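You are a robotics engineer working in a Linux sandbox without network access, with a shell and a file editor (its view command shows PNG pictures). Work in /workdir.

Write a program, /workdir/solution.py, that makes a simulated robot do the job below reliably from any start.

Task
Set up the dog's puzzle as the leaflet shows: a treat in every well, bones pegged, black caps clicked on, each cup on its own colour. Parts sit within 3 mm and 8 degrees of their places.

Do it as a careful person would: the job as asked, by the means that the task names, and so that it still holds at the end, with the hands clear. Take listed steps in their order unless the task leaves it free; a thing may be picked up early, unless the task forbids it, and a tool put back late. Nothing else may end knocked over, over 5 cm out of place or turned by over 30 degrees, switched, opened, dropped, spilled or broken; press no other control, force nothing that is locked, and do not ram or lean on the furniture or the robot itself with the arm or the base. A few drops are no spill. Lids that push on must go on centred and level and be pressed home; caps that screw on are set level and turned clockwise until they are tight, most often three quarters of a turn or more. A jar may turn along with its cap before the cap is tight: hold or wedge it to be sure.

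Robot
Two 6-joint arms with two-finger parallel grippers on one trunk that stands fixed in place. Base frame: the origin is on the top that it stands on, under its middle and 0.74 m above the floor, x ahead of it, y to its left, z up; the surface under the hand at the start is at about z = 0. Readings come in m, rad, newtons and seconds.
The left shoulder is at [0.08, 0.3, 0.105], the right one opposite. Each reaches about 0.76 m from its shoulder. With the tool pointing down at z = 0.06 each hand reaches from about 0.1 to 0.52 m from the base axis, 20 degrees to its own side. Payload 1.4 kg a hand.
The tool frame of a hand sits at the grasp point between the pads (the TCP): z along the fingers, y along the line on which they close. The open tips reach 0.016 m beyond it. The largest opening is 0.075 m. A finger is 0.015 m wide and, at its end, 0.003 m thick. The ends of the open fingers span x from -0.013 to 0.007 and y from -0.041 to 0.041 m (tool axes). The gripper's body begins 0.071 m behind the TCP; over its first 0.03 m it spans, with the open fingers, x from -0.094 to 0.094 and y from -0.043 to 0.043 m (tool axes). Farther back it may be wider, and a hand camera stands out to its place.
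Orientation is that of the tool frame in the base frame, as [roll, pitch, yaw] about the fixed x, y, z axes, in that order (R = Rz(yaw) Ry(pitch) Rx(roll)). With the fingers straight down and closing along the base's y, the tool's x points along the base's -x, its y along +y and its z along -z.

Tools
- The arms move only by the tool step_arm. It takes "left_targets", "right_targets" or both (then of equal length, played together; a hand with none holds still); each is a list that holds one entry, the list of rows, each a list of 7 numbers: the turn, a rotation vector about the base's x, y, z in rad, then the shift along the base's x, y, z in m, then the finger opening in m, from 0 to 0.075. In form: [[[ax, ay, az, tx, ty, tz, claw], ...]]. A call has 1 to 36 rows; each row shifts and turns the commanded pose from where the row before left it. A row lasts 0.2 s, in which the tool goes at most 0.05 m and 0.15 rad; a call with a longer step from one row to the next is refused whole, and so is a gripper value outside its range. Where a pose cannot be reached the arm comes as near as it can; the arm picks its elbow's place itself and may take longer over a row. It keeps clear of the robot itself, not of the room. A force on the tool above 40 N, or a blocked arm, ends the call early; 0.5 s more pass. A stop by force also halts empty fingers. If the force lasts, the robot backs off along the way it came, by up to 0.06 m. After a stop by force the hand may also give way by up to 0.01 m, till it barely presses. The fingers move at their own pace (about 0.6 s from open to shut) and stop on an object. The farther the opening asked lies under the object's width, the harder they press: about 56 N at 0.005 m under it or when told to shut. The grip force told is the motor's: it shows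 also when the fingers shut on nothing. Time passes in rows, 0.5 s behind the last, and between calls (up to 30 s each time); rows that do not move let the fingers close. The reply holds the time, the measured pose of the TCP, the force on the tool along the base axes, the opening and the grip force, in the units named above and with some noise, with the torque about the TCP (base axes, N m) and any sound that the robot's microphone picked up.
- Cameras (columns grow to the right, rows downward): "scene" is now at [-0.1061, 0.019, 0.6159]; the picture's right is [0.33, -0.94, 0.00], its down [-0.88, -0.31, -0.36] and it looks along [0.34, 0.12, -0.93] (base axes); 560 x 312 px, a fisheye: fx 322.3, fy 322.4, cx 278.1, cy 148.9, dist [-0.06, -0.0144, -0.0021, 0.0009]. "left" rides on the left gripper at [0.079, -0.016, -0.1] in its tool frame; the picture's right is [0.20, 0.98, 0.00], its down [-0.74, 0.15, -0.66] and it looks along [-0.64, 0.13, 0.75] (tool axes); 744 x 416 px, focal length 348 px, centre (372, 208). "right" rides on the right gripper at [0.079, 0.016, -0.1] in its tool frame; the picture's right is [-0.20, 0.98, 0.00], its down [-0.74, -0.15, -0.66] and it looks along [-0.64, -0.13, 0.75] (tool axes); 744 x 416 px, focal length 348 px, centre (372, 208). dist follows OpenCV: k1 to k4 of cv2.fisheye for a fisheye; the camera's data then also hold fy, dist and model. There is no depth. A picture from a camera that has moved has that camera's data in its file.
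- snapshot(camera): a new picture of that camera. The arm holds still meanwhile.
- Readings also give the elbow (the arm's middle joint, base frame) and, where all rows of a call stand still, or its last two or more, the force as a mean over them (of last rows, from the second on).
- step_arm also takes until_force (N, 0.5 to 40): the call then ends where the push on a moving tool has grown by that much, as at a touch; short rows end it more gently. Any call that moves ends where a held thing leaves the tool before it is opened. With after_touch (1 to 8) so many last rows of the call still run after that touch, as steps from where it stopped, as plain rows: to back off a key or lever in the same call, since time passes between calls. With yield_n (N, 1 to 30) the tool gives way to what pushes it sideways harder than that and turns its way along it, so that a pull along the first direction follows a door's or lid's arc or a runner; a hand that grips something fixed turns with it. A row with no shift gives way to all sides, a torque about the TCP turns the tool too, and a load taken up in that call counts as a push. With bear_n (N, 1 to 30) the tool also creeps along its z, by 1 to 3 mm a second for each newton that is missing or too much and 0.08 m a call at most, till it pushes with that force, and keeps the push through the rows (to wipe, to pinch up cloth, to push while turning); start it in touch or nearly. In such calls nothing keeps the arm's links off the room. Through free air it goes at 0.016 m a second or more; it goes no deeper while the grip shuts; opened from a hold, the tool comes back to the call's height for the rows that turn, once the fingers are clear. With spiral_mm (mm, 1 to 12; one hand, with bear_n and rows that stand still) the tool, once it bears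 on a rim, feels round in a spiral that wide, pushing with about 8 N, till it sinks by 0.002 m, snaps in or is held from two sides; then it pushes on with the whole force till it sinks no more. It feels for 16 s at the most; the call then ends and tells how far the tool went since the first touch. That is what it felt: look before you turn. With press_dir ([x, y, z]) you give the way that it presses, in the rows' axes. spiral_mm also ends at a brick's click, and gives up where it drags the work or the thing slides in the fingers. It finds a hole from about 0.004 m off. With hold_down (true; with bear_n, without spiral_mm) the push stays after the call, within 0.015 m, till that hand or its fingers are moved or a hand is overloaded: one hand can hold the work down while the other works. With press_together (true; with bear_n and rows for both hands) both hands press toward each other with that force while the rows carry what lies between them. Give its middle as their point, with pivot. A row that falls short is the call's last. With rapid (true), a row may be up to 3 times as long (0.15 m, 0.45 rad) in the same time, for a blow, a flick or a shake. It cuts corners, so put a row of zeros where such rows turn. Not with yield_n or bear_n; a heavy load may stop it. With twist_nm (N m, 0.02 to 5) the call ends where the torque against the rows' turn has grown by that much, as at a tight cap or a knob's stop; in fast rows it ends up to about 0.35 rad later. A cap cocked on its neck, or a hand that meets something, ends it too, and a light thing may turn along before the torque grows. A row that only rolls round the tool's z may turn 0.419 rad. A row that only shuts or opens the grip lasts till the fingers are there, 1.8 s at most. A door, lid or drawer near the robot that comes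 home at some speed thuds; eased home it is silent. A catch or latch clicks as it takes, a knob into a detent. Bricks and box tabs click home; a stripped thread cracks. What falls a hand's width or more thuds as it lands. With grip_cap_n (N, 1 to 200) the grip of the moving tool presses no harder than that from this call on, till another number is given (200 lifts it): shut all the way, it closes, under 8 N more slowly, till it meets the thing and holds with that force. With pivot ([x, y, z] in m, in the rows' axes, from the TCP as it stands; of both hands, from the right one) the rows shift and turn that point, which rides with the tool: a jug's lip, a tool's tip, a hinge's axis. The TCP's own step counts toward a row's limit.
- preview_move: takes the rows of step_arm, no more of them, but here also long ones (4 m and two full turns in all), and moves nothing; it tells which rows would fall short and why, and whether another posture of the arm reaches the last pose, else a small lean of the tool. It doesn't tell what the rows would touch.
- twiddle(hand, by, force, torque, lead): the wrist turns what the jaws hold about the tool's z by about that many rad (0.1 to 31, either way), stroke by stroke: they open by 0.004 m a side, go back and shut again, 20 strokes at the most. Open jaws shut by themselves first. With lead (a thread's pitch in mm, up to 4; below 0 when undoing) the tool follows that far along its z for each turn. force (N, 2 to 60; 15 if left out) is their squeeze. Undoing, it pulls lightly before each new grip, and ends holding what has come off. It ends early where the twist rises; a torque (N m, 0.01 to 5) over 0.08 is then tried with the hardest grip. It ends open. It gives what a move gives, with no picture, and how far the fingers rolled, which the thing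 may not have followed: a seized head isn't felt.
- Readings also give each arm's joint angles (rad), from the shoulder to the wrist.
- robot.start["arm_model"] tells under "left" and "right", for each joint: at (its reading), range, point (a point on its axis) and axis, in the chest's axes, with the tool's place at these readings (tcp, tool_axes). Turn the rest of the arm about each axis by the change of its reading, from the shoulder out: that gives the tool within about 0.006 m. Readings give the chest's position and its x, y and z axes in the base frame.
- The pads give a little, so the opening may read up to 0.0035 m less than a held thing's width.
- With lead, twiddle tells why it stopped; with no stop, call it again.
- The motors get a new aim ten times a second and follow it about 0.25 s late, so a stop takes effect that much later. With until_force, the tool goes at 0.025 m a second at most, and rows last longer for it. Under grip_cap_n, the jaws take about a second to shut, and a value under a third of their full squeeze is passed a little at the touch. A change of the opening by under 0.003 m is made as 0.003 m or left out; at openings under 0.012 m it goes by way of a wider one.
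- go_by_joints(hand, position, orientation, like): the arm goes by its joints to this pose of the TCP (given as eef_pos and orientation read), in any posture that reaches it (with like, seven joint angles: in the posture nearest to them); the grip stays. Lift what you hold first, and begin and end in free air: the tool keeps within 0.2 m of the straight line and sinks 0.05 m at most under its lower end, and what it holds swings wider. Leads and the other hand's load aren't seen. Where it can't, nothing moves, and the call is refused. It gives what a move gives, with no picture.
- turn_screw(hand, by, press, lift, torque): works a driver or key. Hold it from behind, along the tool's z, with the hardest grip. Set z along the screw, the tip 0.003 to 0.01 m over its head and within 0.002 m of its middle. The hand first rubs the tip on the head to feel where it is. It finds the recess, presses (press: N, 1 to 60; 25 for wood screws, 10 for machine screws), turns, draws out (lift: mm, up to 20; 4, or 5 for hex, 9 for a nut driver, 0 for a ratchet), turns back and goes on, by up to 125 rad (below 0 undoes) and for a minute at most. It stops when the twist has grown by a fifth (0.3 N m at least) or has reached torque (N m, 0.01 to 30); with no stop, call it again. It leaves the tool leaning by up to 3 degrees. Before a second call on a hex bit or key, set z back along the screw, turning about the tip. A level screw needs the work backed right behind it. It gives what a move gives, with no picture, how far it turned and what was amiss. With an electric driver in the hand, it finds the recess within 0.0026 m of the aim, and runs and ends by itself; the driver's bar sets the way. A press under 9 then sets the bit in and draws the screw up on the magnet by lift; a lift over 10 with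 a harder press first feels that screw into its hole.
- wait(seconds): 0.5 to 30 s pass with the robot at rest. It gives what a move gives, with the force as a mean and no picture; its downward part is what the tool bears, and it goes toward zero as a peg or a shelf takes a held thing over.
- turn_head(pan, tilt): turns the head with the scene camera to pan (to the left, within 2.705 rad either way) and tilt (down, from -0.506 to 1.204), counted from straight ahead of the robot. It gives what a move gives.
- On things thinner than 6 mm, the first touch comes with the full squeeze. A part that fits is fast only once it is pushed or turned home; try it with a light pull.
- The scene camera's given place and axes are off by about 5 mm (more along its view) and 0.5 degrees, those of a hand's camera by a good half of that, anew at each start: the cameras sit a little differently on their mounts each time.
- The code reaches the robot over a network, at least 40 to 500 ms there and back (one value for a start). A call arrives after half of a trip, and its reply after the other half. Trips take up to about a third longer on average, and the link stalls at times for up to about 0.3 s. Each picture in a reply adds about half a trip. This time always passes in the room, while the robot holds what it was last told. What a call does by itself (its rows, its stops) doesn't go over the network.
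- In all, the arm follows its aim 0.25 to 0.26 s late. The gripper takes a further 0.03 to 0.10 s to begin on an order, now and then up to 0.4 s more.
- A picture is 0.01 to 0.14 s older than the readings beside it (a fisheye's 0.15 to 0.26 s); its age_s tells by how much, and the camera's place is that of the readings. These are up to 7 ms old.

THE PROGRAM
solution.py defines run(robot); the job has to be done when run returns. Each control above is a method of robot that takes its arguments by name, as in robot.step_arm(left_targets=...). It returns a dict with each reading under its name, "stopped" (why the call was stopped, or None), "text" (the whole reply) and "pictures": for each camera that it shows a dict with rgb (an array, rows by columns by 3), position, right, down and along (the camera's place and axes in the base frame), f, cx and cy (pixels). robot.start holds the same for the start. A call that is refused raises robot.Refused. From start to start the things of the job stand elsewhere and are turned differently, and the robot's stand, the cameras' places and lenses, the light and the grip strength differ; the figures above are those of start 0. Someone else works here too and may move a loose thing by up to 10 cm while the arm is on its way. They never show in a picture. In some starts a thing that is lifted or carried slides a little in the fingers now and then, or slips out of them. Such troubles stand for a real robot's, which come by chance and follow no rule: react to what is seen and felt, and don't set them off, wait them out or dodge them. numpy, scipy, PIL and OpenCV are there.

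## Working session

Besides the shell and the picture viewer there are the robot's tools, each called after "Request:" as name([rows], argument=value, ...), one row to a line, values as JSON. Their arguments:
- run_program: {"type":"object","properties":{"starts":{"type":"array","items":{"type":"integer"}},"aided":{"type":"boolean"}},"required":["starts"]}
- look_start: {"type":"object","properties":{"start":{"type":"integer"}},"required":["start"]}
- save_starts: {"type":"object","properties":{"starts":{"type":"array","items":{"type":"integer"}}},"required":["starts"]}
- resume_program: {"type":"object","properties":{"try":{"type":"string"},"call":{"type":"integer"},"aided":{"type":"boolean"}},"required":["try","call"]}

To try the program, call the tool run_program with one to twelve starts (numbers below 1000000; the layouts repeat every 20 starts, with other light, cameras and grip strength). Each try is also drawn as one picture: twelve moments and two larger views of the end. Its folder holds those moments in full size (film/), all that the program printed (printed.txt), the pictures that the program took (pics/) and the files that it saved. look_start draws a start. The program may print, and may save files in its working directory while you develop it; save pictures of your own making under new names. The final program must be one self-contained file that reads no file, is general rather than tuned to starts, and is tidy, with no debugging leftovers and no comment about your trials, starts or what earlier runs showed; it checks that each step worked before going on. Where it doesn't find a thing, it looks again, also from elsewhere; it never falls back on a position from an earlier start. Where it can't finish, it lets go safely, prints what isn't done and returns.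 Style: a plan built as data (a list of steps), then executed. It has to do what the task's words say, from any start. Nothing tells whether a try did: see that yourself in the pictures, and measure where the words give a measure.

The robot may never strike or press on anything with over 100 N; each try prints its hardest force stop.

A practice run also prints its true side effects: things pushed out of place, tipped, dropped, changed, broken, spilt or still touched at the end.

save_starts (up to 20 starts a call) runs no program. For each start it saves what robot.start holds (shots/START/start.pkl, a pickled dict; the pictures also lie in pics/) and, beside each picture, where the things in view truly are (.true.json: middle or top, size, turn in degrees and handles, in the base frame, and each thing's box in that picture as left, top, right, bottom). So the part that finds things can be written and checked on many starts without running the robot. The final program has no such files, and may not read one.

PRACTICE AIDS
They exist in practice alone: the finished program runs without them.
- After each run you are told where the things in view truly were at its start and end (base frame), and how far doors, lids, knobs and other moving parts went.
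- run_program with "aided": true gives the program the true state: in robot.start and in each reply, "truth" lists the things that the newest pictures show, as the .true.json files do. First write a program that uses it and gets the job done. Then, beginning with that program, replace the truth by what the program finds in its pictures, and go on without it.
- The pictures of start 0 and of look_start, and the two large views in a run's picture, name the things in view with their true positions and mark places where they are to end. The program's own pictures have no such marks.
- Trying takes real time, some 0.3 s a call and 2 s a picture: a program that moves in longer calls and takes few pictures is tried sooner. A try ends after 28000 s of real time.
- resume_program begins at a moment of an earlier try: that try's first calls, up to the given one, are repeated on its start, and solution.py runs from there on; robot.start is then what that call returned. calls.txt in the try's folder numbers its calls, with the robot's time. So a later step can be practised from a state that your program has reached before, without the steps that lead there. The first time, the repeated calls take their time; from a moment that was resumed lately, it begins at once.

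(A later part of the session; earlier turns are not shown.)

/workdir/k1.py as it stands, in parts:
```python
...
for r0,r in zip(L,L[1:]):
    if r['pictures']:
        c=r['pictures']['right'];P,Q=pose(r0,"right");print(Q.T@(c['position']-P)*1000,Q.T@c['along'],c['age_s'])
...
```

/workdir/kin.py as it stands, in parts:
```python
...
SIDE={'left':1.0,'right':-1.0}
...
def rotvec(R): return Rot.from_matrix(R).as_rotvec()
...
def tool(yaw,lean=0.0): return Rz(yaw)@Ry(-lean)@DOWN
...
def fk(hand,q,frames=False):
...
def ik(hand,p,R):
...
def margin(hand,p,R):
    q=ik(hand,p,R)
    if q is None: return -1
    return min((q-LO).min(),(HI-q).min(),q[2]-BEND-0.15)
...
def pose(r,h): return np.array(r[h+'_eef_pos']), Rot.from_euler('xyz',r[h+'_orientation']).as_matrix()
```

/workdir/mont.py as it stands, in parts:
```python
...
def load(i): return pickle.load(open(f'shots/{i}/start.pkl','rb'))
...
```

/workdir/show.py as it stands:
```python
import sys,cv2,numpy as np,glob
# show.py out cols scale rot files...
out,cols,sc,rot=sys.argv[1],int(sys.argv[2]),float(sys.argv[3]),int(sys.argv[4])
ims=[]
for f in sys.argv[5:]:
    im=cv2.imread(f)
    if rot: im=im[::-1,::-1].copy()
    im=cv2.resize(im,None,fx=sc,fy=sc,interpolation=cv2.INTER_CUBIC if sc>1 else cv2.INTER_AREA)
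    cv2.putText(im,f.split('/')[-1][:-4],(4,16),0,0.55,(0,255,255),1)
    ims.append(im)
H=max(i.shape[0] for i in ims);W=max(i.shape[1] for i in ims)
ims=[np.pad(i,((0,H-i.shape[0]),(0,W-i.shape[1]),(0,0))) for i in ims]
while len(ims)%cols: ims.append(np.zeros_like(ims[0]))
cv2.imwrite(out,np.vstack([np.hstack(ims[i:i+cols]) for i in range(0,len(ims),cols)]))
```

```bash
cd /workdir; head -60 $(ls -d runs/*|tail -1)/printed.txt | sed 's/  */ /g'
```

```text
move t=1.8 err [-0.4 -0.5 -1.8] [0.38 1.38 0.54] dq [ -7.08 15.7 -7.6 10.3 -13.8 -16.08] F [2.9, 1.6, 1.0] 
wait t=3.1 err [ 0.1 -0.7 -2. ] [0.25 1.22 0.37] dq [ -7.08 15.7 -5.6 8.3 -11.8 -15.08] F [1.6, -0.2, 0.9] 
wait t=4.4 err [ 0. -0.7 -2. ] [0.25 1.22 0.37] dq [ -7.08 15.7 -5.6 7.3 -11.8 -15.08] F [2.2, -0.5, 1.2] 
wait t=5.8 err [ 0. -0.7 -2. ] [0.25 1.22 0.37] dq [ -7.08 15.7 -5.6 7.3 -11.8 -15.08] F [3.0, 0.6, 1.6] 
wait t=7.1 err [-0.1 -0.6 -2. ] [0.25 1.22 0.37] dq [ -7.08 15.7 -5.6 7.3 -11.8 -15.08] F [2.2, -0.5, 0.9] 
zero t=8.1 err [-0.1 -0.6 -2.1] [0.25 1.22 0.37] dq [ -7.08 15.7 -5.6 7.3 -10.8 -15.08] F [2.1, 0.5, 1.1] 
zero t=9.1 err [-0.2 -0.6 -2.1] [0.25 1.22 0.37] dq [ -7.08 15.7 -5.6 7.3 -10.8 -15.08] F [1.2, -0.5, 0.9] 
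zero t=10.2 err [-0.2 -0.6 -2.1] [0.25 1.22 0.37] dq [ -6.08 15.7 -5.6 7.3 -10.8 -15.08] F [1.5, 0.3, 0.3] 
s0+1 t=11.6 err [-1.3 -0.6 -2.1] [0.25 1.22 0.37] dq [ -4.86 12.17 -1.62 6.85 -10.8 -13.86] F [1.9, 1.0, 0.0] 
s0+1 t=13.0 err [-2.3 -0.6 -2.1] [0.25 1.22 0.37] dq [ -3.65 8.63 2.38 6.39 -10.8 -12.65] F [0.9, 0.1, -0.3] 
s0+1 t=14.4 err [-3.3 -0.6 -2. ] [0.25 1.22 0.37] dq [ -2.44 5.1 6.4 5.91 -10.8 -11.44] F [-0.2, -0.3, -0.3] 
s0+1 t=15.9 err [-4.1 -0.8 -2. ] [0.25 1.22 0.37] dq [ -2.25 1.55 10.43 6.42 -10.8 -10.25] F [-0.8, 0.1, -1.0] 
s0+1 t=17.3 err [-4.9 -1. -1.9] [0.25 1.22 0.31] dq [ -1.06 -1.99 14.48 5.92 -10.8 -9.06] F [-1.2, -0.7, -1.0] 
s0+1 t=18.8 err [-5.8 -0.8 -2. ] [0.18 1.08 0.37] dq [ 0.13 -5.54 16.54 5.4 -10.8 -7.87] F [-2.6, 0.0, -0.6] 
s0-1 t=20.2 err [-4.8 -0.4 -1.9] [0.18 1.08 0.37] dq [ -0.06 -1.99 12.48 5.92 -10.8 -9.06] F [-1.6, -1.0, -0.3] 
s0-1 t=21.6 err [-3.7 -0.3 -1.9] [0.18 1.08 0.37] dq [ -1.25 1.55 8.43 5.42 -10.8 -10.25] F [-1.1, 0.0, 0.4] 
s0-1 t=23.1 err [-2.8 -0.3 -1.6] [0.18 1.08 0.37] dq [ -2.44 5.1 4.4 5.91 -10.8 -9.44] F [-0.6, 0.3, 0.0] 
s0-1 t=24.5 err [-1.8 -0.3 -1.6] [0.2 1.02 0.37] dq [ -3.65 8.63 0.38 6.39 -10.8 -10.65] F [0.1, 0.0, -0.7] 
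s0-1 t=25.9 err [-0.8 -0.1 -1.6] [0.2 1.02 0.37] dq [ -4.86 10.17 -3.62 6.85 -10.8 -9.86] F [1.5, -0.4, 0.6] 
s0-1 t=27.3 err [ 0.1 0. -1.6] [0.2 1.02 0.32] dq [ -6.08 13.7 -7.6 7.3 -10.8 -11.08] F [2.1, 1.1, 1.4] 
s1+1 t=28.8 err [-0.1 -0.9 -1.8] [0.2 1.02 0.2 ] dq [ -7.14 12.28 -4. 7.13 -10.8 -11.14] F [2.7, -0.7, 0.4] 
s1+1 t=30.2 err [-0.3 -1.6 -1.8] [0.2 1.02 0.2 ] dq [ -8.18 10.85 -2.38 6.94 -10.8 -12.18] F [1.2, 0.2, -0.1] 
s1+1 t=31.6 err [-0.9 -1. -1.7] [0.2 1.02 0.2 ] dq [ -8.22 9.41 -0.76 6.76 -10.8 -11.22] F [1.3, -1.0, -0.5] 
s1+1 t=33.0 err [-1. -1.9 -1.6] [0.2 1.02 0.2 ] dq [ -9.24 7.95 0.89 6.57 -10.8 -14.24] F [1.8, -1.1, 0.5] 
s1+1 t=34.5 err [-1.4 -1.7 -1.8] [0.2 1.02 0.2 ] dq [ -9.27 6.49 0.54 6.37 -10.8 -12.27] F [1.0, -0.1, -0.2] 
s1+1 t=35.9 err [-1.8 -1.4 -1.7] [0.2 1.02 0.09] dq [ -6.28 5.02 2.22 6.17 -10.8 -10.28] F [0.3, -0.6, 0.0] 
s1-1 t=37.3 err [-1.8 -0.4 -1.6] [0.2 1.02 0.09] dq [ -3.27 6.49 0.54 6.37 -10.8 -7.27] F [-0.1, -1.4, -0.8] 
s1-1 t=38.8 err [-1.6 0.4 -1.7] [0.2 1.02 0.09] dq [ -2.24 7.95 -1.11 6.57 -10.8 -4.24] F [1.4, 0.5, 0.6] 
s1-1 t=40.2 err [-1.7 1.2 -1.6] [0.2 1.02 0.09] dq [ 0.78 9.41 -0.76 6.76 -10.8 -1.22] F [1.5, 0.6, 0.4] 
s1-1 t=41.6 err [-1.4 1.6 -1.8] [0.2 1.02 0.03] dq [ -0.18 10.85 -2.38 6.94 -10.8 1.82] F [1.3, 0.5, 0.7] 
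s1-1 t=43.0 err [-1.3 2.3 -1.8] [ 0.2 1.02 -0.08] dq [ 2.86 12.28 -4. 7.13 -10.8 4.86] F [1.9, 1.6, -0.2] 
s1-1 t=44.5 err [-1.2 3.1 -1.6] [ 0.2 1.02 -0.08] dq [ 4.92 12.7 -5.6 7.3 -10.8 5.92] F [2.7, 0.9, 0.5] 
s2+1 t=45.9 err [-1.3 3.1 -2.5] [ 0.2 1.02 -0.08] dq [ 4.92 12.8 -1.74 3.35 -10.8 5.92] F [1.9, 0.9, 0.0] 
s2+1 t=47.4 err [-1.4 3.1 -3.5] [ 0.2 1.02 -0.08] dq [ 4.92 12.88 2.14 -0.6 -10.8 5.92] F [1.7, 1.1, -0.2] 
s2+1 t=48.8 err [-1.5 3. -4.4] [ 0.2 1.02 -0.08] dq [ 4.92 12.94 6.03 -4.56 -10.8 5.92] F [1.1, 0.8, -1.5] 
s2+1 t=50.2 err [-1.6 2.9 -5.2] [ 0.2 1.02 -0.08] dq [ 4.92 12.99 9.94 -7.52 -8.8 5.92] F [1.7, 0.1, -0.4] 
s2+1 t=51.6 err [-1.7 2.8 -6.1] [ 0.2 1.02 -0.08] dq [ 4.92 13.02 13.86 -11.48 -8.8 5.92] F [0.1, 0.1, -0.7] 
s2+1 t=53.1 err [-1.9 2.6 -7. ] [ 0.18 1.08 -0.08] dq [ 4.92 13.04 15.8 -13.44 -8.8 5.92] F [-0.5, -0.2, -1.8] 
s2-1 t=54.5 err [-1.7 2.7 -5.9] [ 0.2 1.02 -0.08] dq [ 4.92 13.02 11.86 -9.48 -8.8 5.92] F [-0.4, 0.2, -1.9] 
s2-1 t=56.0 err [-1.5 2.7 -4.8] [ 0.2 1.02 -0.08] dq [ 4.92 12.99 7.94 -7.52 -8.8 5.92] F [-0.1, -0.2, -0.4] 
s2-1 t=57.4 err [-1.3 2.7 -3.7] [ 0.23 0.91 -0.08] dq [ 4.92 12.94 4.03 -3.56 -8.8 5.92] F [1.1, 1.2, -0.7] 
s2-1 t=58.8 err [-1.1 2.7 -2.7] [ 0.23 0.91 -0.08] dq [ 4.92 12.88 0.14 0.4 -8.8 5.92] F [1.2, 0.7, -0.1] 
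s2-1 t=60.2 err [-1. 2.7 -1.7] [ 0.27 0.8 -0.08] dq [ 4.92 12.8 -3.74 4.35 -8.8 5.92] F [1.1, 0.3, 0.0] 
s2-1 t=61.7 err [-0.9 2.7 -0.7] [ 0.27 0.8 -0.08] dq [ 4.92 12.7 -7.6 7.3 -8.8 5.92] F [1.1, 1.3, -0.6] 
b0+1 t=63.1 err [-7.4 2.6 -0.4] [ 0.3 0.69 -0.03] dq [ 10.79 -14.76 18.98 3.2 -8.8 10.79] F [-3.2, -1.1, -2.0] 
b0+1 t=64.5 err [-6.5 2.8 -0.8] [ 0.39 0.42 -0.02] dq [ 9.98 -15.59 21.29 -3.28 -8.8 9.98] F [-3.8, -0.2, -2.6] 
b0-1 t=66.0 err [ 1.7 2.9 -1.6] [0.32 0.64 0.2 ] dq [ 2.79 19.24 -14.02 3.2 -8.8 -1.21] F [2.9, 0.3, 0.8] 
b0-1 t=67.4 err [ 1.3 -0.3 -2.3] [0.11 1.11 0.2 ] dq [ -6.08 20.7 -10.6 7.3 -8.8 -11.08] F [3.8, 1.0, 1.9] 
b1+1 t=68.8 err [-1.8 -2.3 -2.5] [0.11 1.11 0.2 ] dq [ -8.26 6.01 6.05 5.35 -8.8 -13.26] F [0.9, -0.9, 0.2] 
b1+1 t=70.2 err [-5.2 -4.4 -2. ] [0.04 1.15 0.09] dq [ -9.66 -9.75 22.16 3. -8.8 -13.66] F [-1.2, -1.6, -2.2] 
b1-1 t=71.7 err [-4.3 3.7 -2.2] [0.13 1.06 0.03] dq [10.74 6.01 6.05 5.35 -8.8 10.74] F [-0.5, 0.8, 0.4] 
b1-1 t=73.1 err [-0.4 4.3 -2.2] [ 0.13 1.06 -0.08] dq [ 7.92 19.7 -10.6 7.3 -8.8 9.92] F [2.1, 1.8, 0.4] 
b2+1 t=74.5 err [-2.9 3. -9.5] [-0.22 1.61 0.03] dq [ 7.92 19.97 21.74 -13.31 -8.8 7.92] F [-0.5, 1.2, -1.8] 
b2+1 t=76.0 err [-2.9 2.9 -9.6] [-0.22 1.61 0.03] dq [ 7.92 18.72 22.82 -13.14 -8.8 7.92] F [-1.0, 0.3, -1.7] 
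b2-1 t=77.4 err [-1.1 3.6 -1.6] [ 0.01 1.26 -0.08] dq [ 7.92 19.97 -11.26 10.69 -8.8 7.92] F [3.6, 1.4, 1.4] 
b2-1 t=78.8 err [-1.1 3.6 -1.5] [ 0.01 1.26 -0.08] dq [ 7.92 19.7 -12.6 12.3 -8.8 7.92] F [2.2, 2.5, 1.7] 
wait t=84.7 err [-1.3 3.3 -1.6] [ 0.01 1.26 -0.08] dq [ 5.92 17.7 -10.6 12.3 -8.8 7.92] F [2.6, 1.0, 1.5] 
time: 1.8
left_eef_pos: [0.398, 0.2927, 0.1134]
left_orientation: [-3.124, -0.008, -3.138]
```

```bash
cd /workdir; cat > solution.py <<'E'
import sys;sys.path.insert(0,'/workdir')
from kin import *
import pickle
np.set_printoptions(precision=2,suppress=True,linewidth=160)
def run(robot):
    st=robot.start
    cmd={h:pose(st,h) for h in SIDE}
    log=[]
    def move(h,p,R,g=0.075,still=3):
        p0,R0=cmd[h]; p=np.array(p,float)
        q0,q1=ik(h,p0,R0),ik(h,p,R)
        n=int(max(1,np.ceil(np.linalg.norm(p-p0)/0.025),np.ceil(np.abs(q1-q0).max()/0.1),np.ceil(np.linalg.norm(rotvec(R@R0.T))/0.1)))
        rows=[];a,A=p0,R0
        for t in np.linspace(0,1,n+1)[1:]:
            b,B=fk(h,q0+t*(q1-q0)); rows.append([*rotvec(B@A.T),*(b-a),g]);a,A=b,B
        r=robot.step_arm(**{h+'_targets':[rows+[[0]*6+[g]]*still]})
        cmd[h]=(p,R)
        if 'short' in r['text'] or r['stopped']: print(r['text']);raise SystemExit
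        return r
    rng=np.random.default_rng(1)
    robot.turn_head(pan=0,tilt=1.05)
    log.append(('scene',None,None,robot.snapshot(camera='scene')))
    for h in ('right','left'):
        s=SIDE[h];k=0
        while k<24:
            c=np.array([rng.uniform(0.27,0.36),rng.uniform(-0.1,0.05)])
            yaw=-s*rng.uniform(-0.7,1.5);lean=rng.uniform(-0.1,0.3)
            p=np.array([*(c-rng.uniform(0.0,0.07)*np.array([np.cos(yaw),np.sin(yaw)])),rng.uniform(0.115,0.16)])
            R=tool(yaw,lean)
            if margin(h,p,R)<0.05 or p[0]<0.2: continue
            k+=1
            g=[0.075,0.075,0.022,0.04][k%4]
            r=move(h,p,R,g);log.append((h,cmd[h],r,robot.snapshot(camera=h)))
        p=np.array([0.3,-0.06 if s<0 else 0.05,0.115]);R=tool(-s*0.6,0.1);q=ik(h,p,R)
        move(h,p,R)
        for j in range(6):
            for d in (0.08,-0.08):
                e=np.eye(6)[j]*d
                move(h,*fk(h,q+e),still=0);r=move(h,p,R);log.append((h,cmd[h],r,robot.snapshot(camera=h)))
        move(h,[0.35,0.35*s,0.14],tool(0,0.1))
    pickle.dump((st,log),open('log.pkl','wb'))
E
```

```text
(no output)
```

Request:
run_program(starts=[0,9], aided=true)

```text
start 0: the program ran to its end; ended at 268 s after 174 calls; force stops 0; side effects: none; picture: runs/005_start0/film.png
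truly, at the start (base frame, m): marrow treat middle [0.111, 0.127, 0.009], turned 135.0 degrees; marrow treat middle [0.168, 0.105, 0.013], turned -76.0 degrees; marrow treat middle [0.228, 0.188, 0.018], turned -128.0 degrees; marrow treat middle [0.28, 0.215, 0.018], turned 166.0 degrees; marrow treat middle [0.515, 0.297, 0.011], turned 96.0 degrees; marrow treat middle [0.289, 0.358, 0.018], turned -173.0 degrees; marrow treat middle [0.422, 0.375, 0.011], turned 178.0 degrees; marrow treat middle [0.29, 0.266, 0.018], turned -47.0 degrees; green puzzle cup middle [0.45, 0.17, 0.03], turned -90.0 degrees; red puzzle cup middle [0.381, 0.22, 0.03], turned 21.0 degrees; yellow puzzle cup middle [0.488, 0.018, 0.03], turned 1.0 degrees; purple puzzle cup middle [0.365, 0.371, 0.027], turned 114.0 degrees; bone paddle middle [0.455, -0.28, 0.021], turned -90.0 degrees; lock peg middle [0.426, -0.021, 0.028], turned 149.0 degrees; bone paddle middle [0.37, -0.28, 0.021], turned -90.0 degrees; lock peg middle [0.286, -0.375, 0.028], turned -60.0 degrees
truly, at the end (base frame, m): marrow treat middle [0.111, 0.127, 0.009], turned 135.0 degrees; marrow treat middle [0.168, 0.105, 0.013], turned -76.0 degrees; marrow treat middle [0.228, 0.188, 0.018], turned -128.0 degrees; marrow treat middle [0.28, 0.215, 0.018], turned 166.0 degrees; marrow treat middle [0.515, 0.297, 0.011], turned 96.0 degrees; marrow treat middle [0.289, 0.358, 0.018], turned -173.0 degrees; marrow treat middle [0.422, 0.375, 0.011], turned 178.0 degrees; marrow treat middle [0.29, 0.266, 0.018], turned -47.0 degrees; green puzzle cup middle [0.45, 0.17, 0.03], turned -90.0 degrees; red puzzle cup middle [0.381, 0.22, 0.03], turned 21.0 degrees; yellow puzzle cup middle [0.488, 0.018, 0.03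], turned 1.0 degrees; purple puzzle cup middle [0.365, 0.371, 0.027], turned 114.0 degrees; bone paddle middle [0.455, -0.28, 0.021], turned -90.0 degrees; lock peg middle [0.426, -0.021, 0.028], turned 149.0 degrees; bone paddle middle [0.37, -0.28, 0.021], turned -90.0 degrees; lock peg middle [0.286, -0.375, 0.028], turned -60.0 degrees

start 9: the program ran to its end; ended at 258 s after 174 calls; force stops 0; side effects: none; picture: runs/005_start9/film.png
truly, at the start (base frame, m): marrow treat middle [0.277, 0.375, 0.011], turned 0.0 degrees; marrow treat middle [0.232, 0.301, 0.018], turned 118.0 degrees; marrow treat middle [0.205, 0.189, 0.018], turned -25.0 degrees; marrow treat middle [0.184, 0.108, 0.018], turned -107.0 degrees; marrow treat middle [0.371, 0.305, 0.018], turned -134.0 degrees; marrow treat middle [0.292, 0.261, 0.018], turned -90.0 degrees; marrow treat middle [0.341, 0.255, 0.018], turned 29.0 degrees; marrow treat middle [0.335, 0.358, 0.018], turned 9.0 degrees; green puzzle cup middle [0.483, 0.108, 0.03], turned 23.0 degrees; red puzzle cup middle [0.464, 0.223, 0.03], turned 115.0 degrees; yellow puzzle cup middle [0.319, 0.159, 0.03], turned 123.0 degrees; purple puzzle cup middle [0.441, 0.307, 0.03], turned -4.0 degrees; bone paddle middle [0.455, -0.28, 0.021], turned -90.0 degrees; lock peg middle [0.476, 0.02, 0.028], turned -62.0 degrees; bone paddle middle [0.37, -0.28, 0.021], turned -90.0 degrees; lock peg middle [0.291, -0.372, 0.028], turned 26.0 degrees
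truly, at the end (base frame, m): marrow treat middle [0.277, 0.375, 0.011], turned 0.0 degrees; marrow treat middle [0.232, 0.301, 0.018], turned 118.0 degrees; marrow treat middle [0.205, 0.189, 0.018], turned -25.0 degrees; marrow treat middle [0.184, 0.108, 0.018], turned -107.0 degrees; marrow treat middle [0.371, 0.305, 0.018], turned -134.0 degrees; marrow treat middle [0.292, 0.261, 0.018], turned -90.0 degrees; marrow treat middle [0.341, 0.255, 0.018], turned 29.0 degrees; marrow treat middle [0.335, 0.358, 0.018], turned 9.0 degrees; green puzzle cup middle [0.483, 0.108, 0.03], turned 23.0 degrees; red puzzle cup middle [0.464, 0.223, 0.03], turned 115.0 degrees; yellow puzzle cup middle [0.319, 0.159, 0.03], turned 123.0 degrees; purple puzzle cup middle [0.441, 0.307, 0.03], turned -4.0 degrees; bone paddle middle [0.455, -0.28, 0.021], turned -90.0 degrees; lock peg middle [0.476, 0.02, 0.028], turned -62.0 degrees; bone paddle middle [0.37, -0.28, 0.021], turned -90.0 degrees; lock peg middle [0.291, -0.372, 0.028], turned 26.0 degrees
```

```bash
cd /workdir; ls runs; P=runs/005_start0/pics; python3 show.py v/a.png 4 0.65 1 $(ls $P/*right.png | sed -n '2,13p') $(ls $P/*left.png | sed -n '2,9p')
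```

```text
002_start1
003_start0
004_start0
005_start0
005_start9
```

View /workdir/v/a.png

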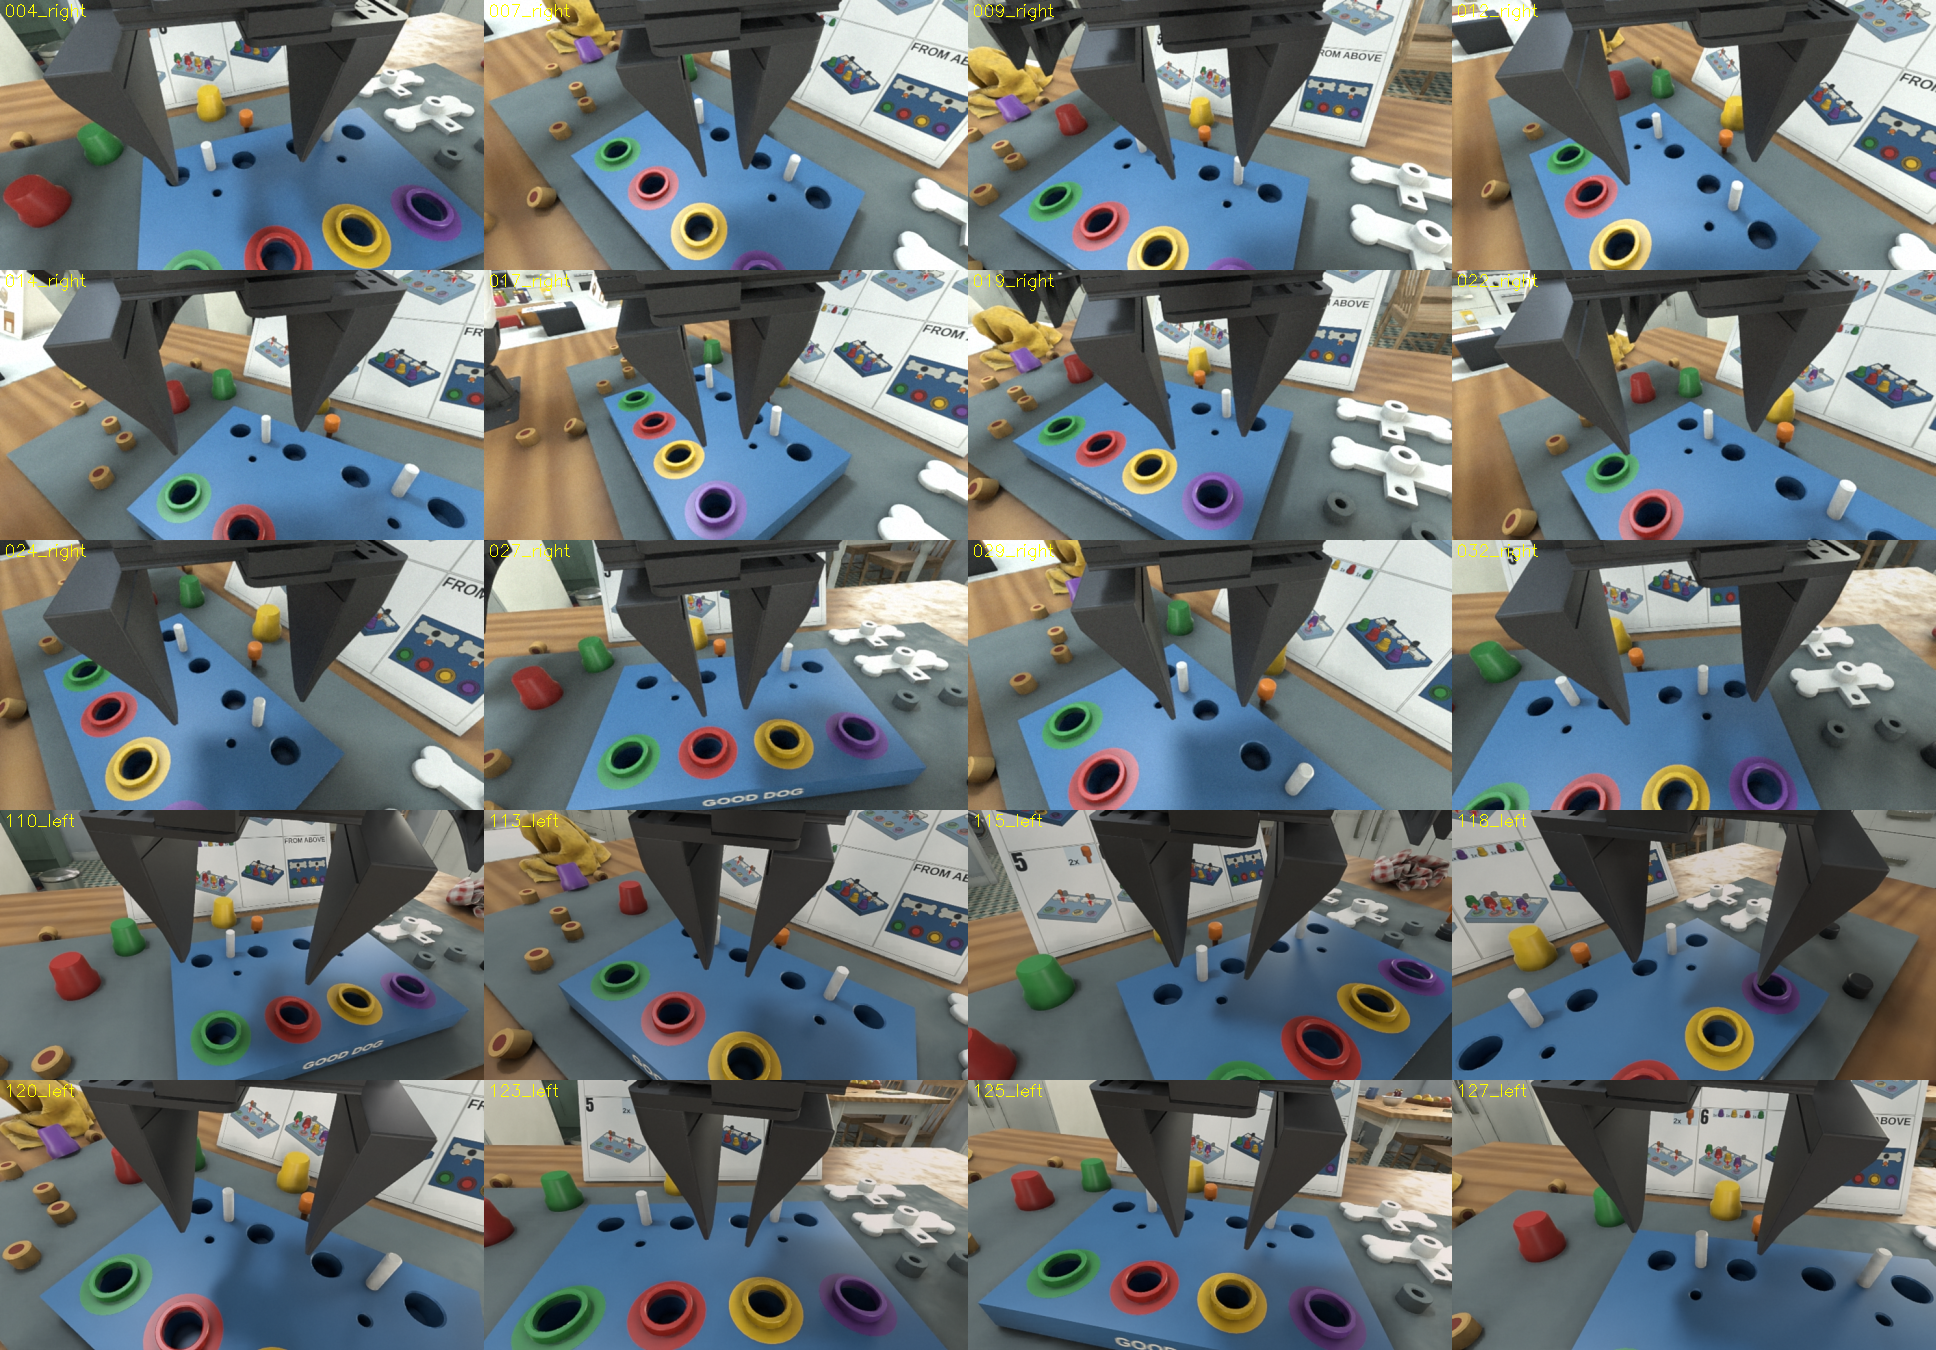

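```bash
cd /workdir; cat > crop.py <<'E'
import sys,cv2,numpy as np
# crop.py out cols size  file:x,y,r ...   (x,y in the picture turned by 180 degrees)
out,cols,S=sys.argv[1],int(sys.argv[2]),int(sys.argv[3])
ims=[]
for a in sys.argv[4:]:
    f,c=a.split(':');x,y,r=map(int,c.split(','))
    im=cv2.imread(f)
    if 'scene' not in f: im=im[::-1,::-1].copy()
    im=cv2.getRectSubPix(im,(2*r,2*r),(x-.5,y-.5))
    ims.append(cv2.resize(im,(S,S),interpolation=cv2.INTER_CUBIC))
while len(ims)%cols: ims.append(np.zeros_like(ims[0]))
cv2.imwrite(out,np.vstack([np.hstack(ims[i:i+cols]) for i in range(0,len(ims),cols)]))
E
P=runs/005_start0/pics;Q=runs/003_start0/pics; python3 crop.py v/a.png 4 400 $P/004_right.png:60,310,70 $P/115_left.png:120,260,60 $P/004_right.png:545,350,70 $Q/024_right.png:490,350,100 $Q/027_right.png:350,220,80 $Q/031_right.png:435,270,60 $Q/031_right.png:560,160,60 $P/123_left.png:170,170,50 shots/0/pics/000_left.png:512,370,70 shots/0/pics/000_left.png:230,330,80 shots/0/pics/000_right.png:335,265,100 $P/110_left.png:80,380,50
```

```text
(no output)
```

View /workdir/v/a.png

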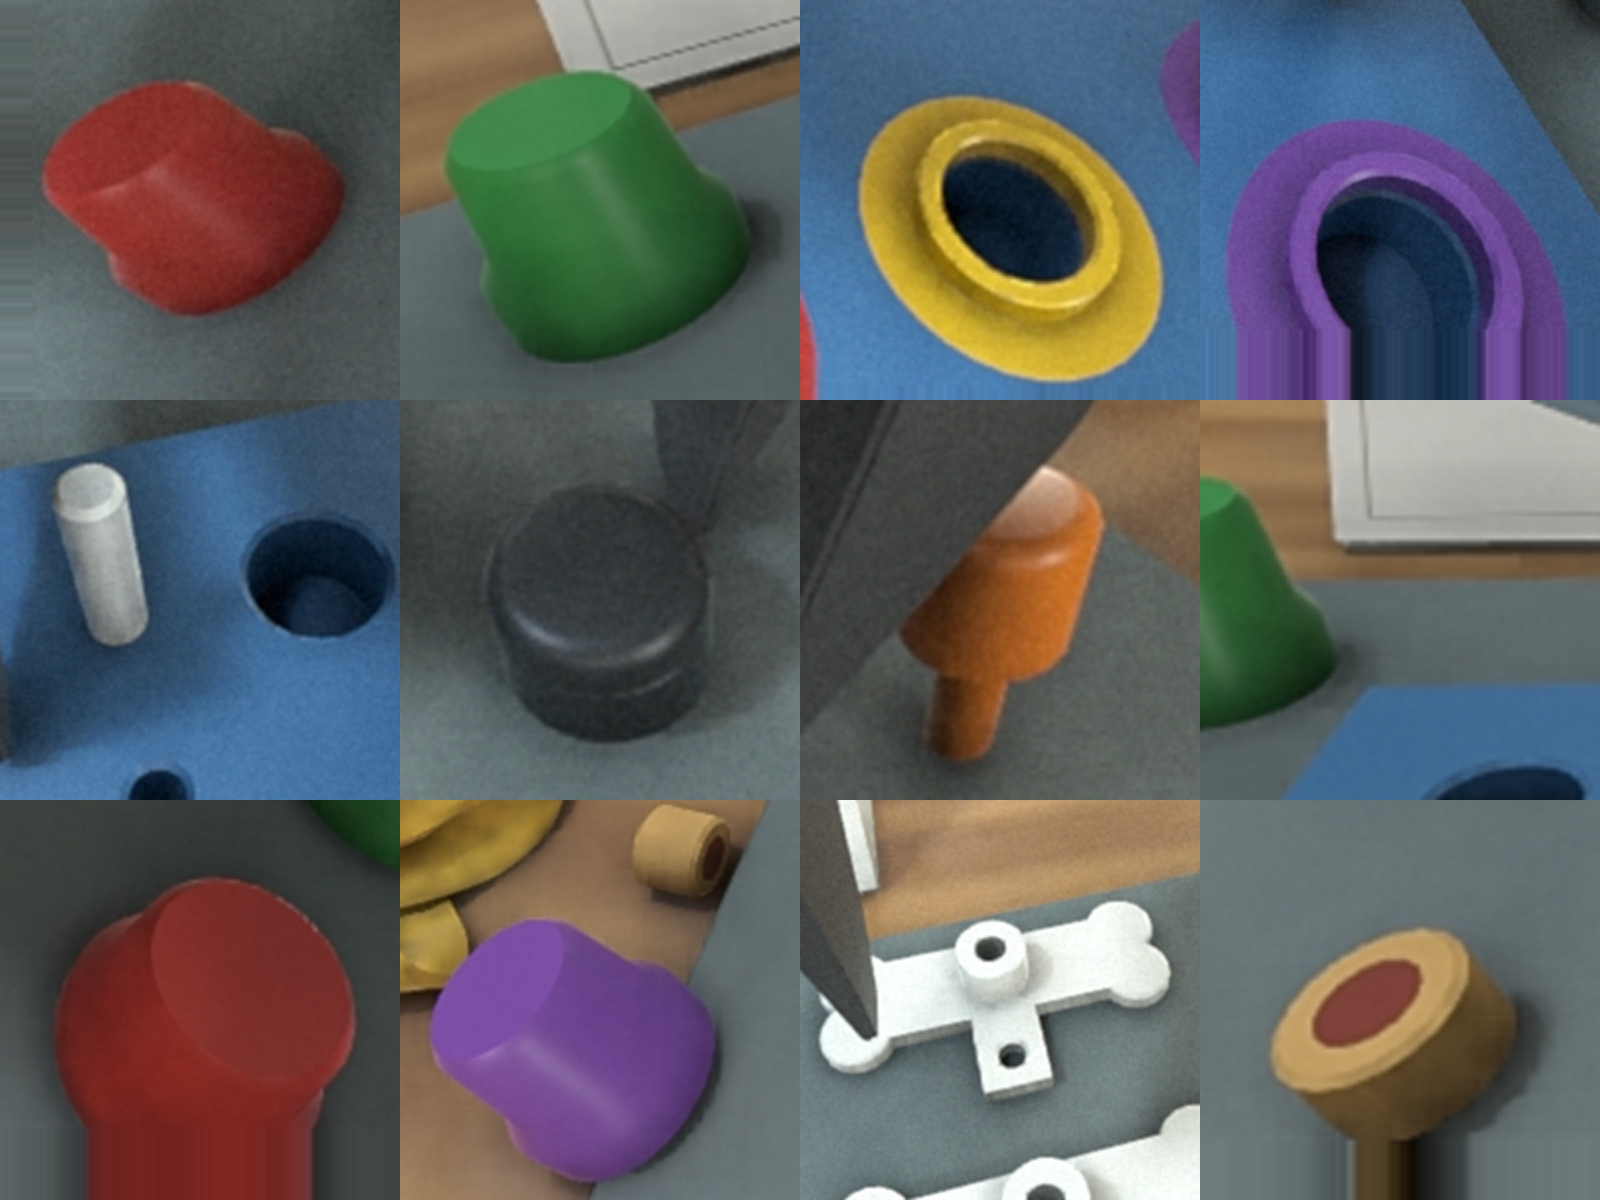

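```bash
cd /workdir; cat > cam.py <<'E'
import numpy as np, cv2
class Cam:
    def __init__(s,pic):
        s.rgb=pic['rgb'];s.p=np.array(pic['position'],float)
        u,_,vt=np.linalg.svd(np.array([pic['right'],pic['down'],pic['along']]).T);s.R=u@vt
        s.f=np.array([pic['f'],pic.get('fy',pic['f'])]);s.c=np.array([pic['cx'],pic['cy']])
        s.k=pic.get('dist')
    def proj(s,P):
        X=(np.asarray(P)-s.p)@s.R
        if s.k is None: return X[...,:2]/np.maximum(X[...,2:],1e-4)*s.f+s.c-0.5
        r=np.maximum(np.hypot(X[...,0],X[...,1]),1e-9);t=np.arctan2(r,X[...,2])
        d=t*np.polyval([*s.k[::-1],1],t*t)
        return X[...,:2]*(d/r)[...,None]*s.f+s.c-0.5
    def ray(s,uv):
        x=(np.asarray(uv,float)+0.5-s.c)/s.f
        if s.k is not None:
            d=np.maximum(np.linalg.norm(x,axis=-1),1e-9);t=d.copy()
            for _ in range(8): t=d/np.polyval([*s.k[::-1],1],t*t)
            x=x*(np.tan(t)/d)[...,None]
        v=np.concatenate([x,np.ones(x.shape[:-1]+(1,))],-1)@s.R.T
        return v/np.linalg.norm(v,axis=-1,keepdims=True)
    def at(s,uv,z):
        v=s.ray(uv);return s.p+v*((z-s.p[2])/v[...,2:])
    def top(s,x0,x1,y0,y1,z,res):
        xs=np.arange(x1,x0,-res);ys=np.arange(y1,y0,-res)
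        P=np.stack([*np.meshgrid(xs,ys,indexing='ij'),np.full((len(xs),len(ys)),z)],-1)
        uv=s.proj(P).astype(np.float32)
        return cv2.remap(s.rgb,uv[...,0],uv[...,1],cv2.INTER_CUBIC)
E
cat > t.py <<'E'
from cam import *;import pickle
st,log=pickle.load(open('runs/005_start0/log.pkl','rb'))
c=Cam(log[0][3]['pictures']['scene'])
im=c.top(0.18,0.42,-0.2,0.16,0.039,0.00025)
for x in np.arange(0.18,0.42,0.02): cv2.putText(im,'%d'%round(x*1000),(0,int((0.42-x)/0.00025)),0,0.5,(255,255,255));im[min(int((0.42-x)/0.00025),959),::6]=255
for y in np.arange(-0.2,0.16,0.02): cv2.putText(im,'%d'%round(y*1000),(int((0.16-y)/0.00025),15),0,0.5,(255,255,255));im[::6,min(int((0.16-y)/0.00025),1439)]=255
cv2.imwrite('v/a.png',im[...,::-1])
E
python3 t.py
```

```text
(no output)
```

View /workdir/v/a.png

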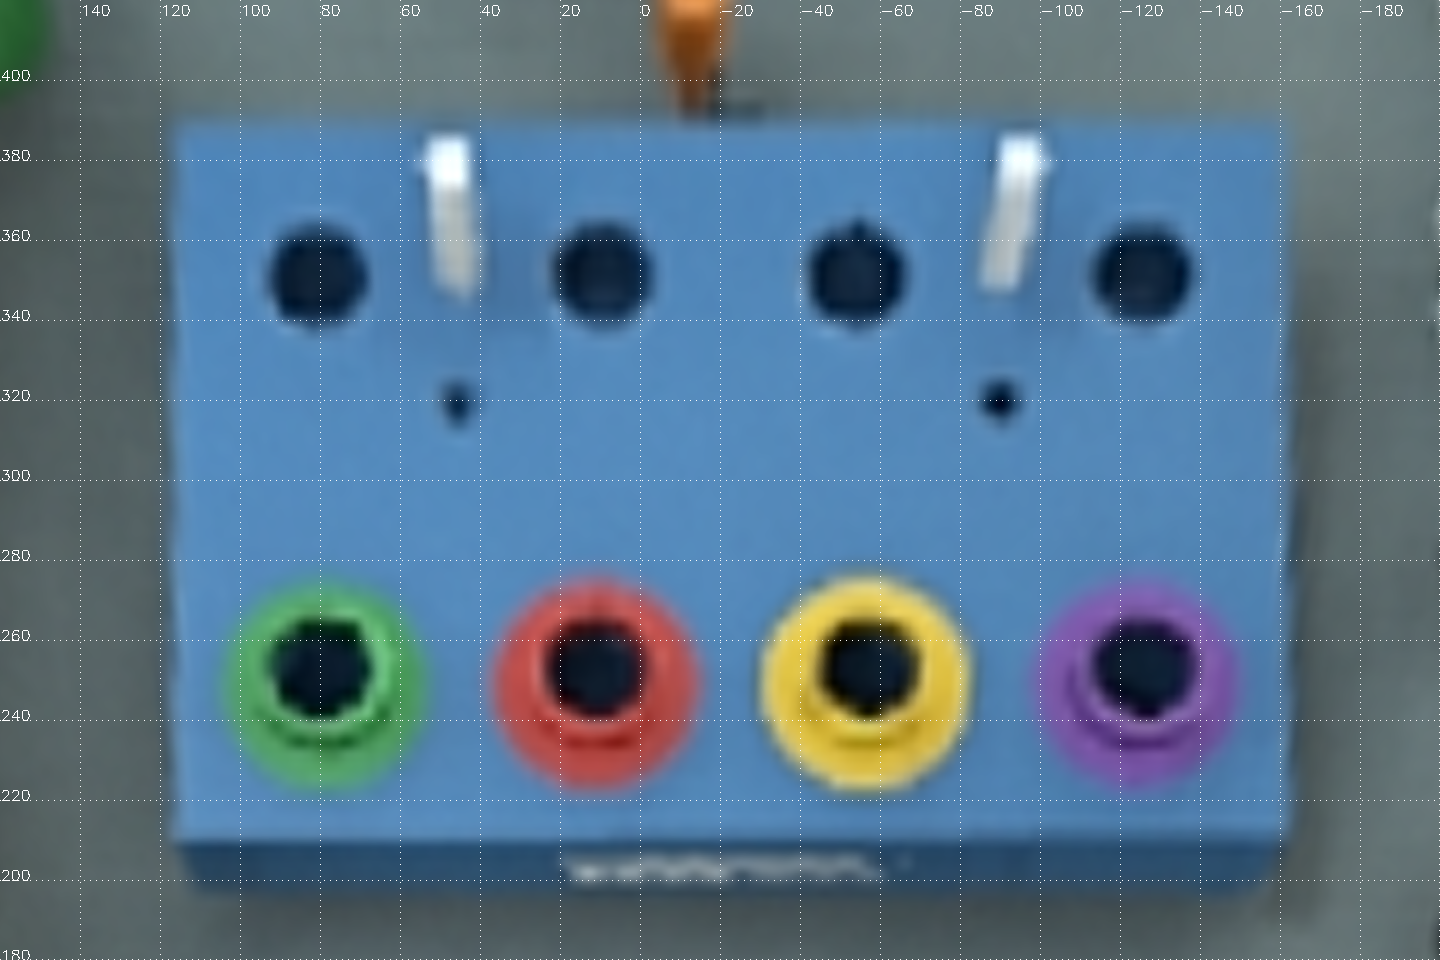

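```bash
cd /workdir; cat > t.py <<'E'
from cam import *;import pickle
from kin import *
np.set_printoptions(precision=4,suppress=True,linewidth=160)
S=[pickle.load(open(f'shots/{i}/start.pkl','rb')) for i in range(20)]
print({(s['pictures'][c]['f'],s['pictures'][c]['cx'],s['pictures'][c]['cy']) for s in S for c in s['pictures']})
o=[]
for h in ('left','right'):
    A=np.array([s['pictures'][h]['rgb'] for s in S]).astype(float)
    o.append(np.hstack([np.median(A,0),np.percentile(A,90,axis=0)]))
    M=[]
    for s in S:
        c=Cam(s['pictures'][h]);P,Q=pose(s,h);M.append([*(Q.T@(c.p-P)),*rotvec(Q.T@c.R)])
    print(h,np.mean(M,0),np.std(M,0))
cv2.imwrite('v/a.png',np.clip(np.vstack(o)[...,::-1]*1.3,0,255))
for run in ('005_start0','005_start9'):
  st,log=pickle.load(open(f'runs/{run}/log.pkl','rb'))
  for h in SIDE:
    M=[]
    for hh,cmd,r,sn in log:
        if hh==h:
            c=Cam(sn['pictures'][h]);P,Q=pose(r,h);M.append([*(Q.T@(c.p-P)),*rotvec(Q.T@c.R)])
    print(run,h,np.median(M,0),np.std(M,0))
    print(np.array(M)[:8,:3].T)
E
python3 t.py
```

```text
{(322.3, 278.1, 148.9), (348.3, 372.0, 208.0)}
left [ 0.0789 -0.0158 -0.1    -0.5996 -0.488   1.3036] [0.0013 0.001  0.0001 0.0011 0.0013 0.0011]
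right [ 0.0784  0.0166 -0.0998 -0.5147 -0.6322  1.6899] [0.0007 0.0009 0.0002 0.0013 0.0012 0.001 ]
005_start0 left [ 0.0784 -0.0145 -0.1001 -0.5999 -0.488   1.3033] [0.0008 0.0003 0.0002 0.0009 0.0007 0.0006]
[[ 0.0787  0.0773  0.0792  0.0795  0.0772  0.0781  0.0777  0.0779]
 [-0.0147 -0.0153 -0.0145 -0.0145 -0.015  -0.0144 -0.0147 -0.0144]
 [-0.1003 -0.0998 -0.1003 -0.1001 -0.1002 -0.0999 -0.1006 -0.0999]]
005_start0 right [ 0.0781  0.0154 -0.0994 -0.5155 -0.6327  1.6893] [0.0004 0.0006 0.0002 0.0009 0.0006 0.0008]
[[ 0.0775  0.0789  0.0781  0.0787  0.0782  0.0792  0.0783  0.0787]
 [ 0.0161  0.0148  0.015   0.0148  0.0154  0.0146  0.0154  0.0152]
 [-0.0996 -0.0996 -0.0993 -0.0994 -0.0992 -0.0993 -0.0996 -0.0997]]
005_start9 left [ 0.0797 -0.0154 -0.1002 -0.5984 -0.4885  1.3047] [0.0005 0.0004 0.0002 0.0008 0.0007 0.0006]
[[ 0.0802  0.0787  0.0801  0.08    0.0787  0.0796  0.0796  0.0794]
 [-0.0154 -0.0152 -0.0158 -0.0163 -0.0149 -0.0149 -0.0151 -0.0152]
 [-0.1004 -0.1004 -0.1002 -0.1    -0.1002 -0.1001 -0.1001 -0.1002]]
005_start9 right [ 0.0778  0.0164 -0.0998 -0.5138 -0.6324  1.6914] [0.0002 0.0004 0.0002 0.0008 0.0009 0.0007]
[[ 0.0778  0.0781  0.0777  0.0776  0.0778  0.0776  0.0777  0.0778]
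 [ 0.0169  0.0163  0.0163  0.0158  0.0163  0.0159  0.0164  0.0158]
 [-0.0999 -0.0994 -0.0994 -0.0997 -0.0997 -0.0997 -0.0995 -0.0996]][ WARN:0@1.513] global loadsave.cpp:1063 imwrite_ Unsupported depth image for selected encoder is fallbacked to CV_8U.
```

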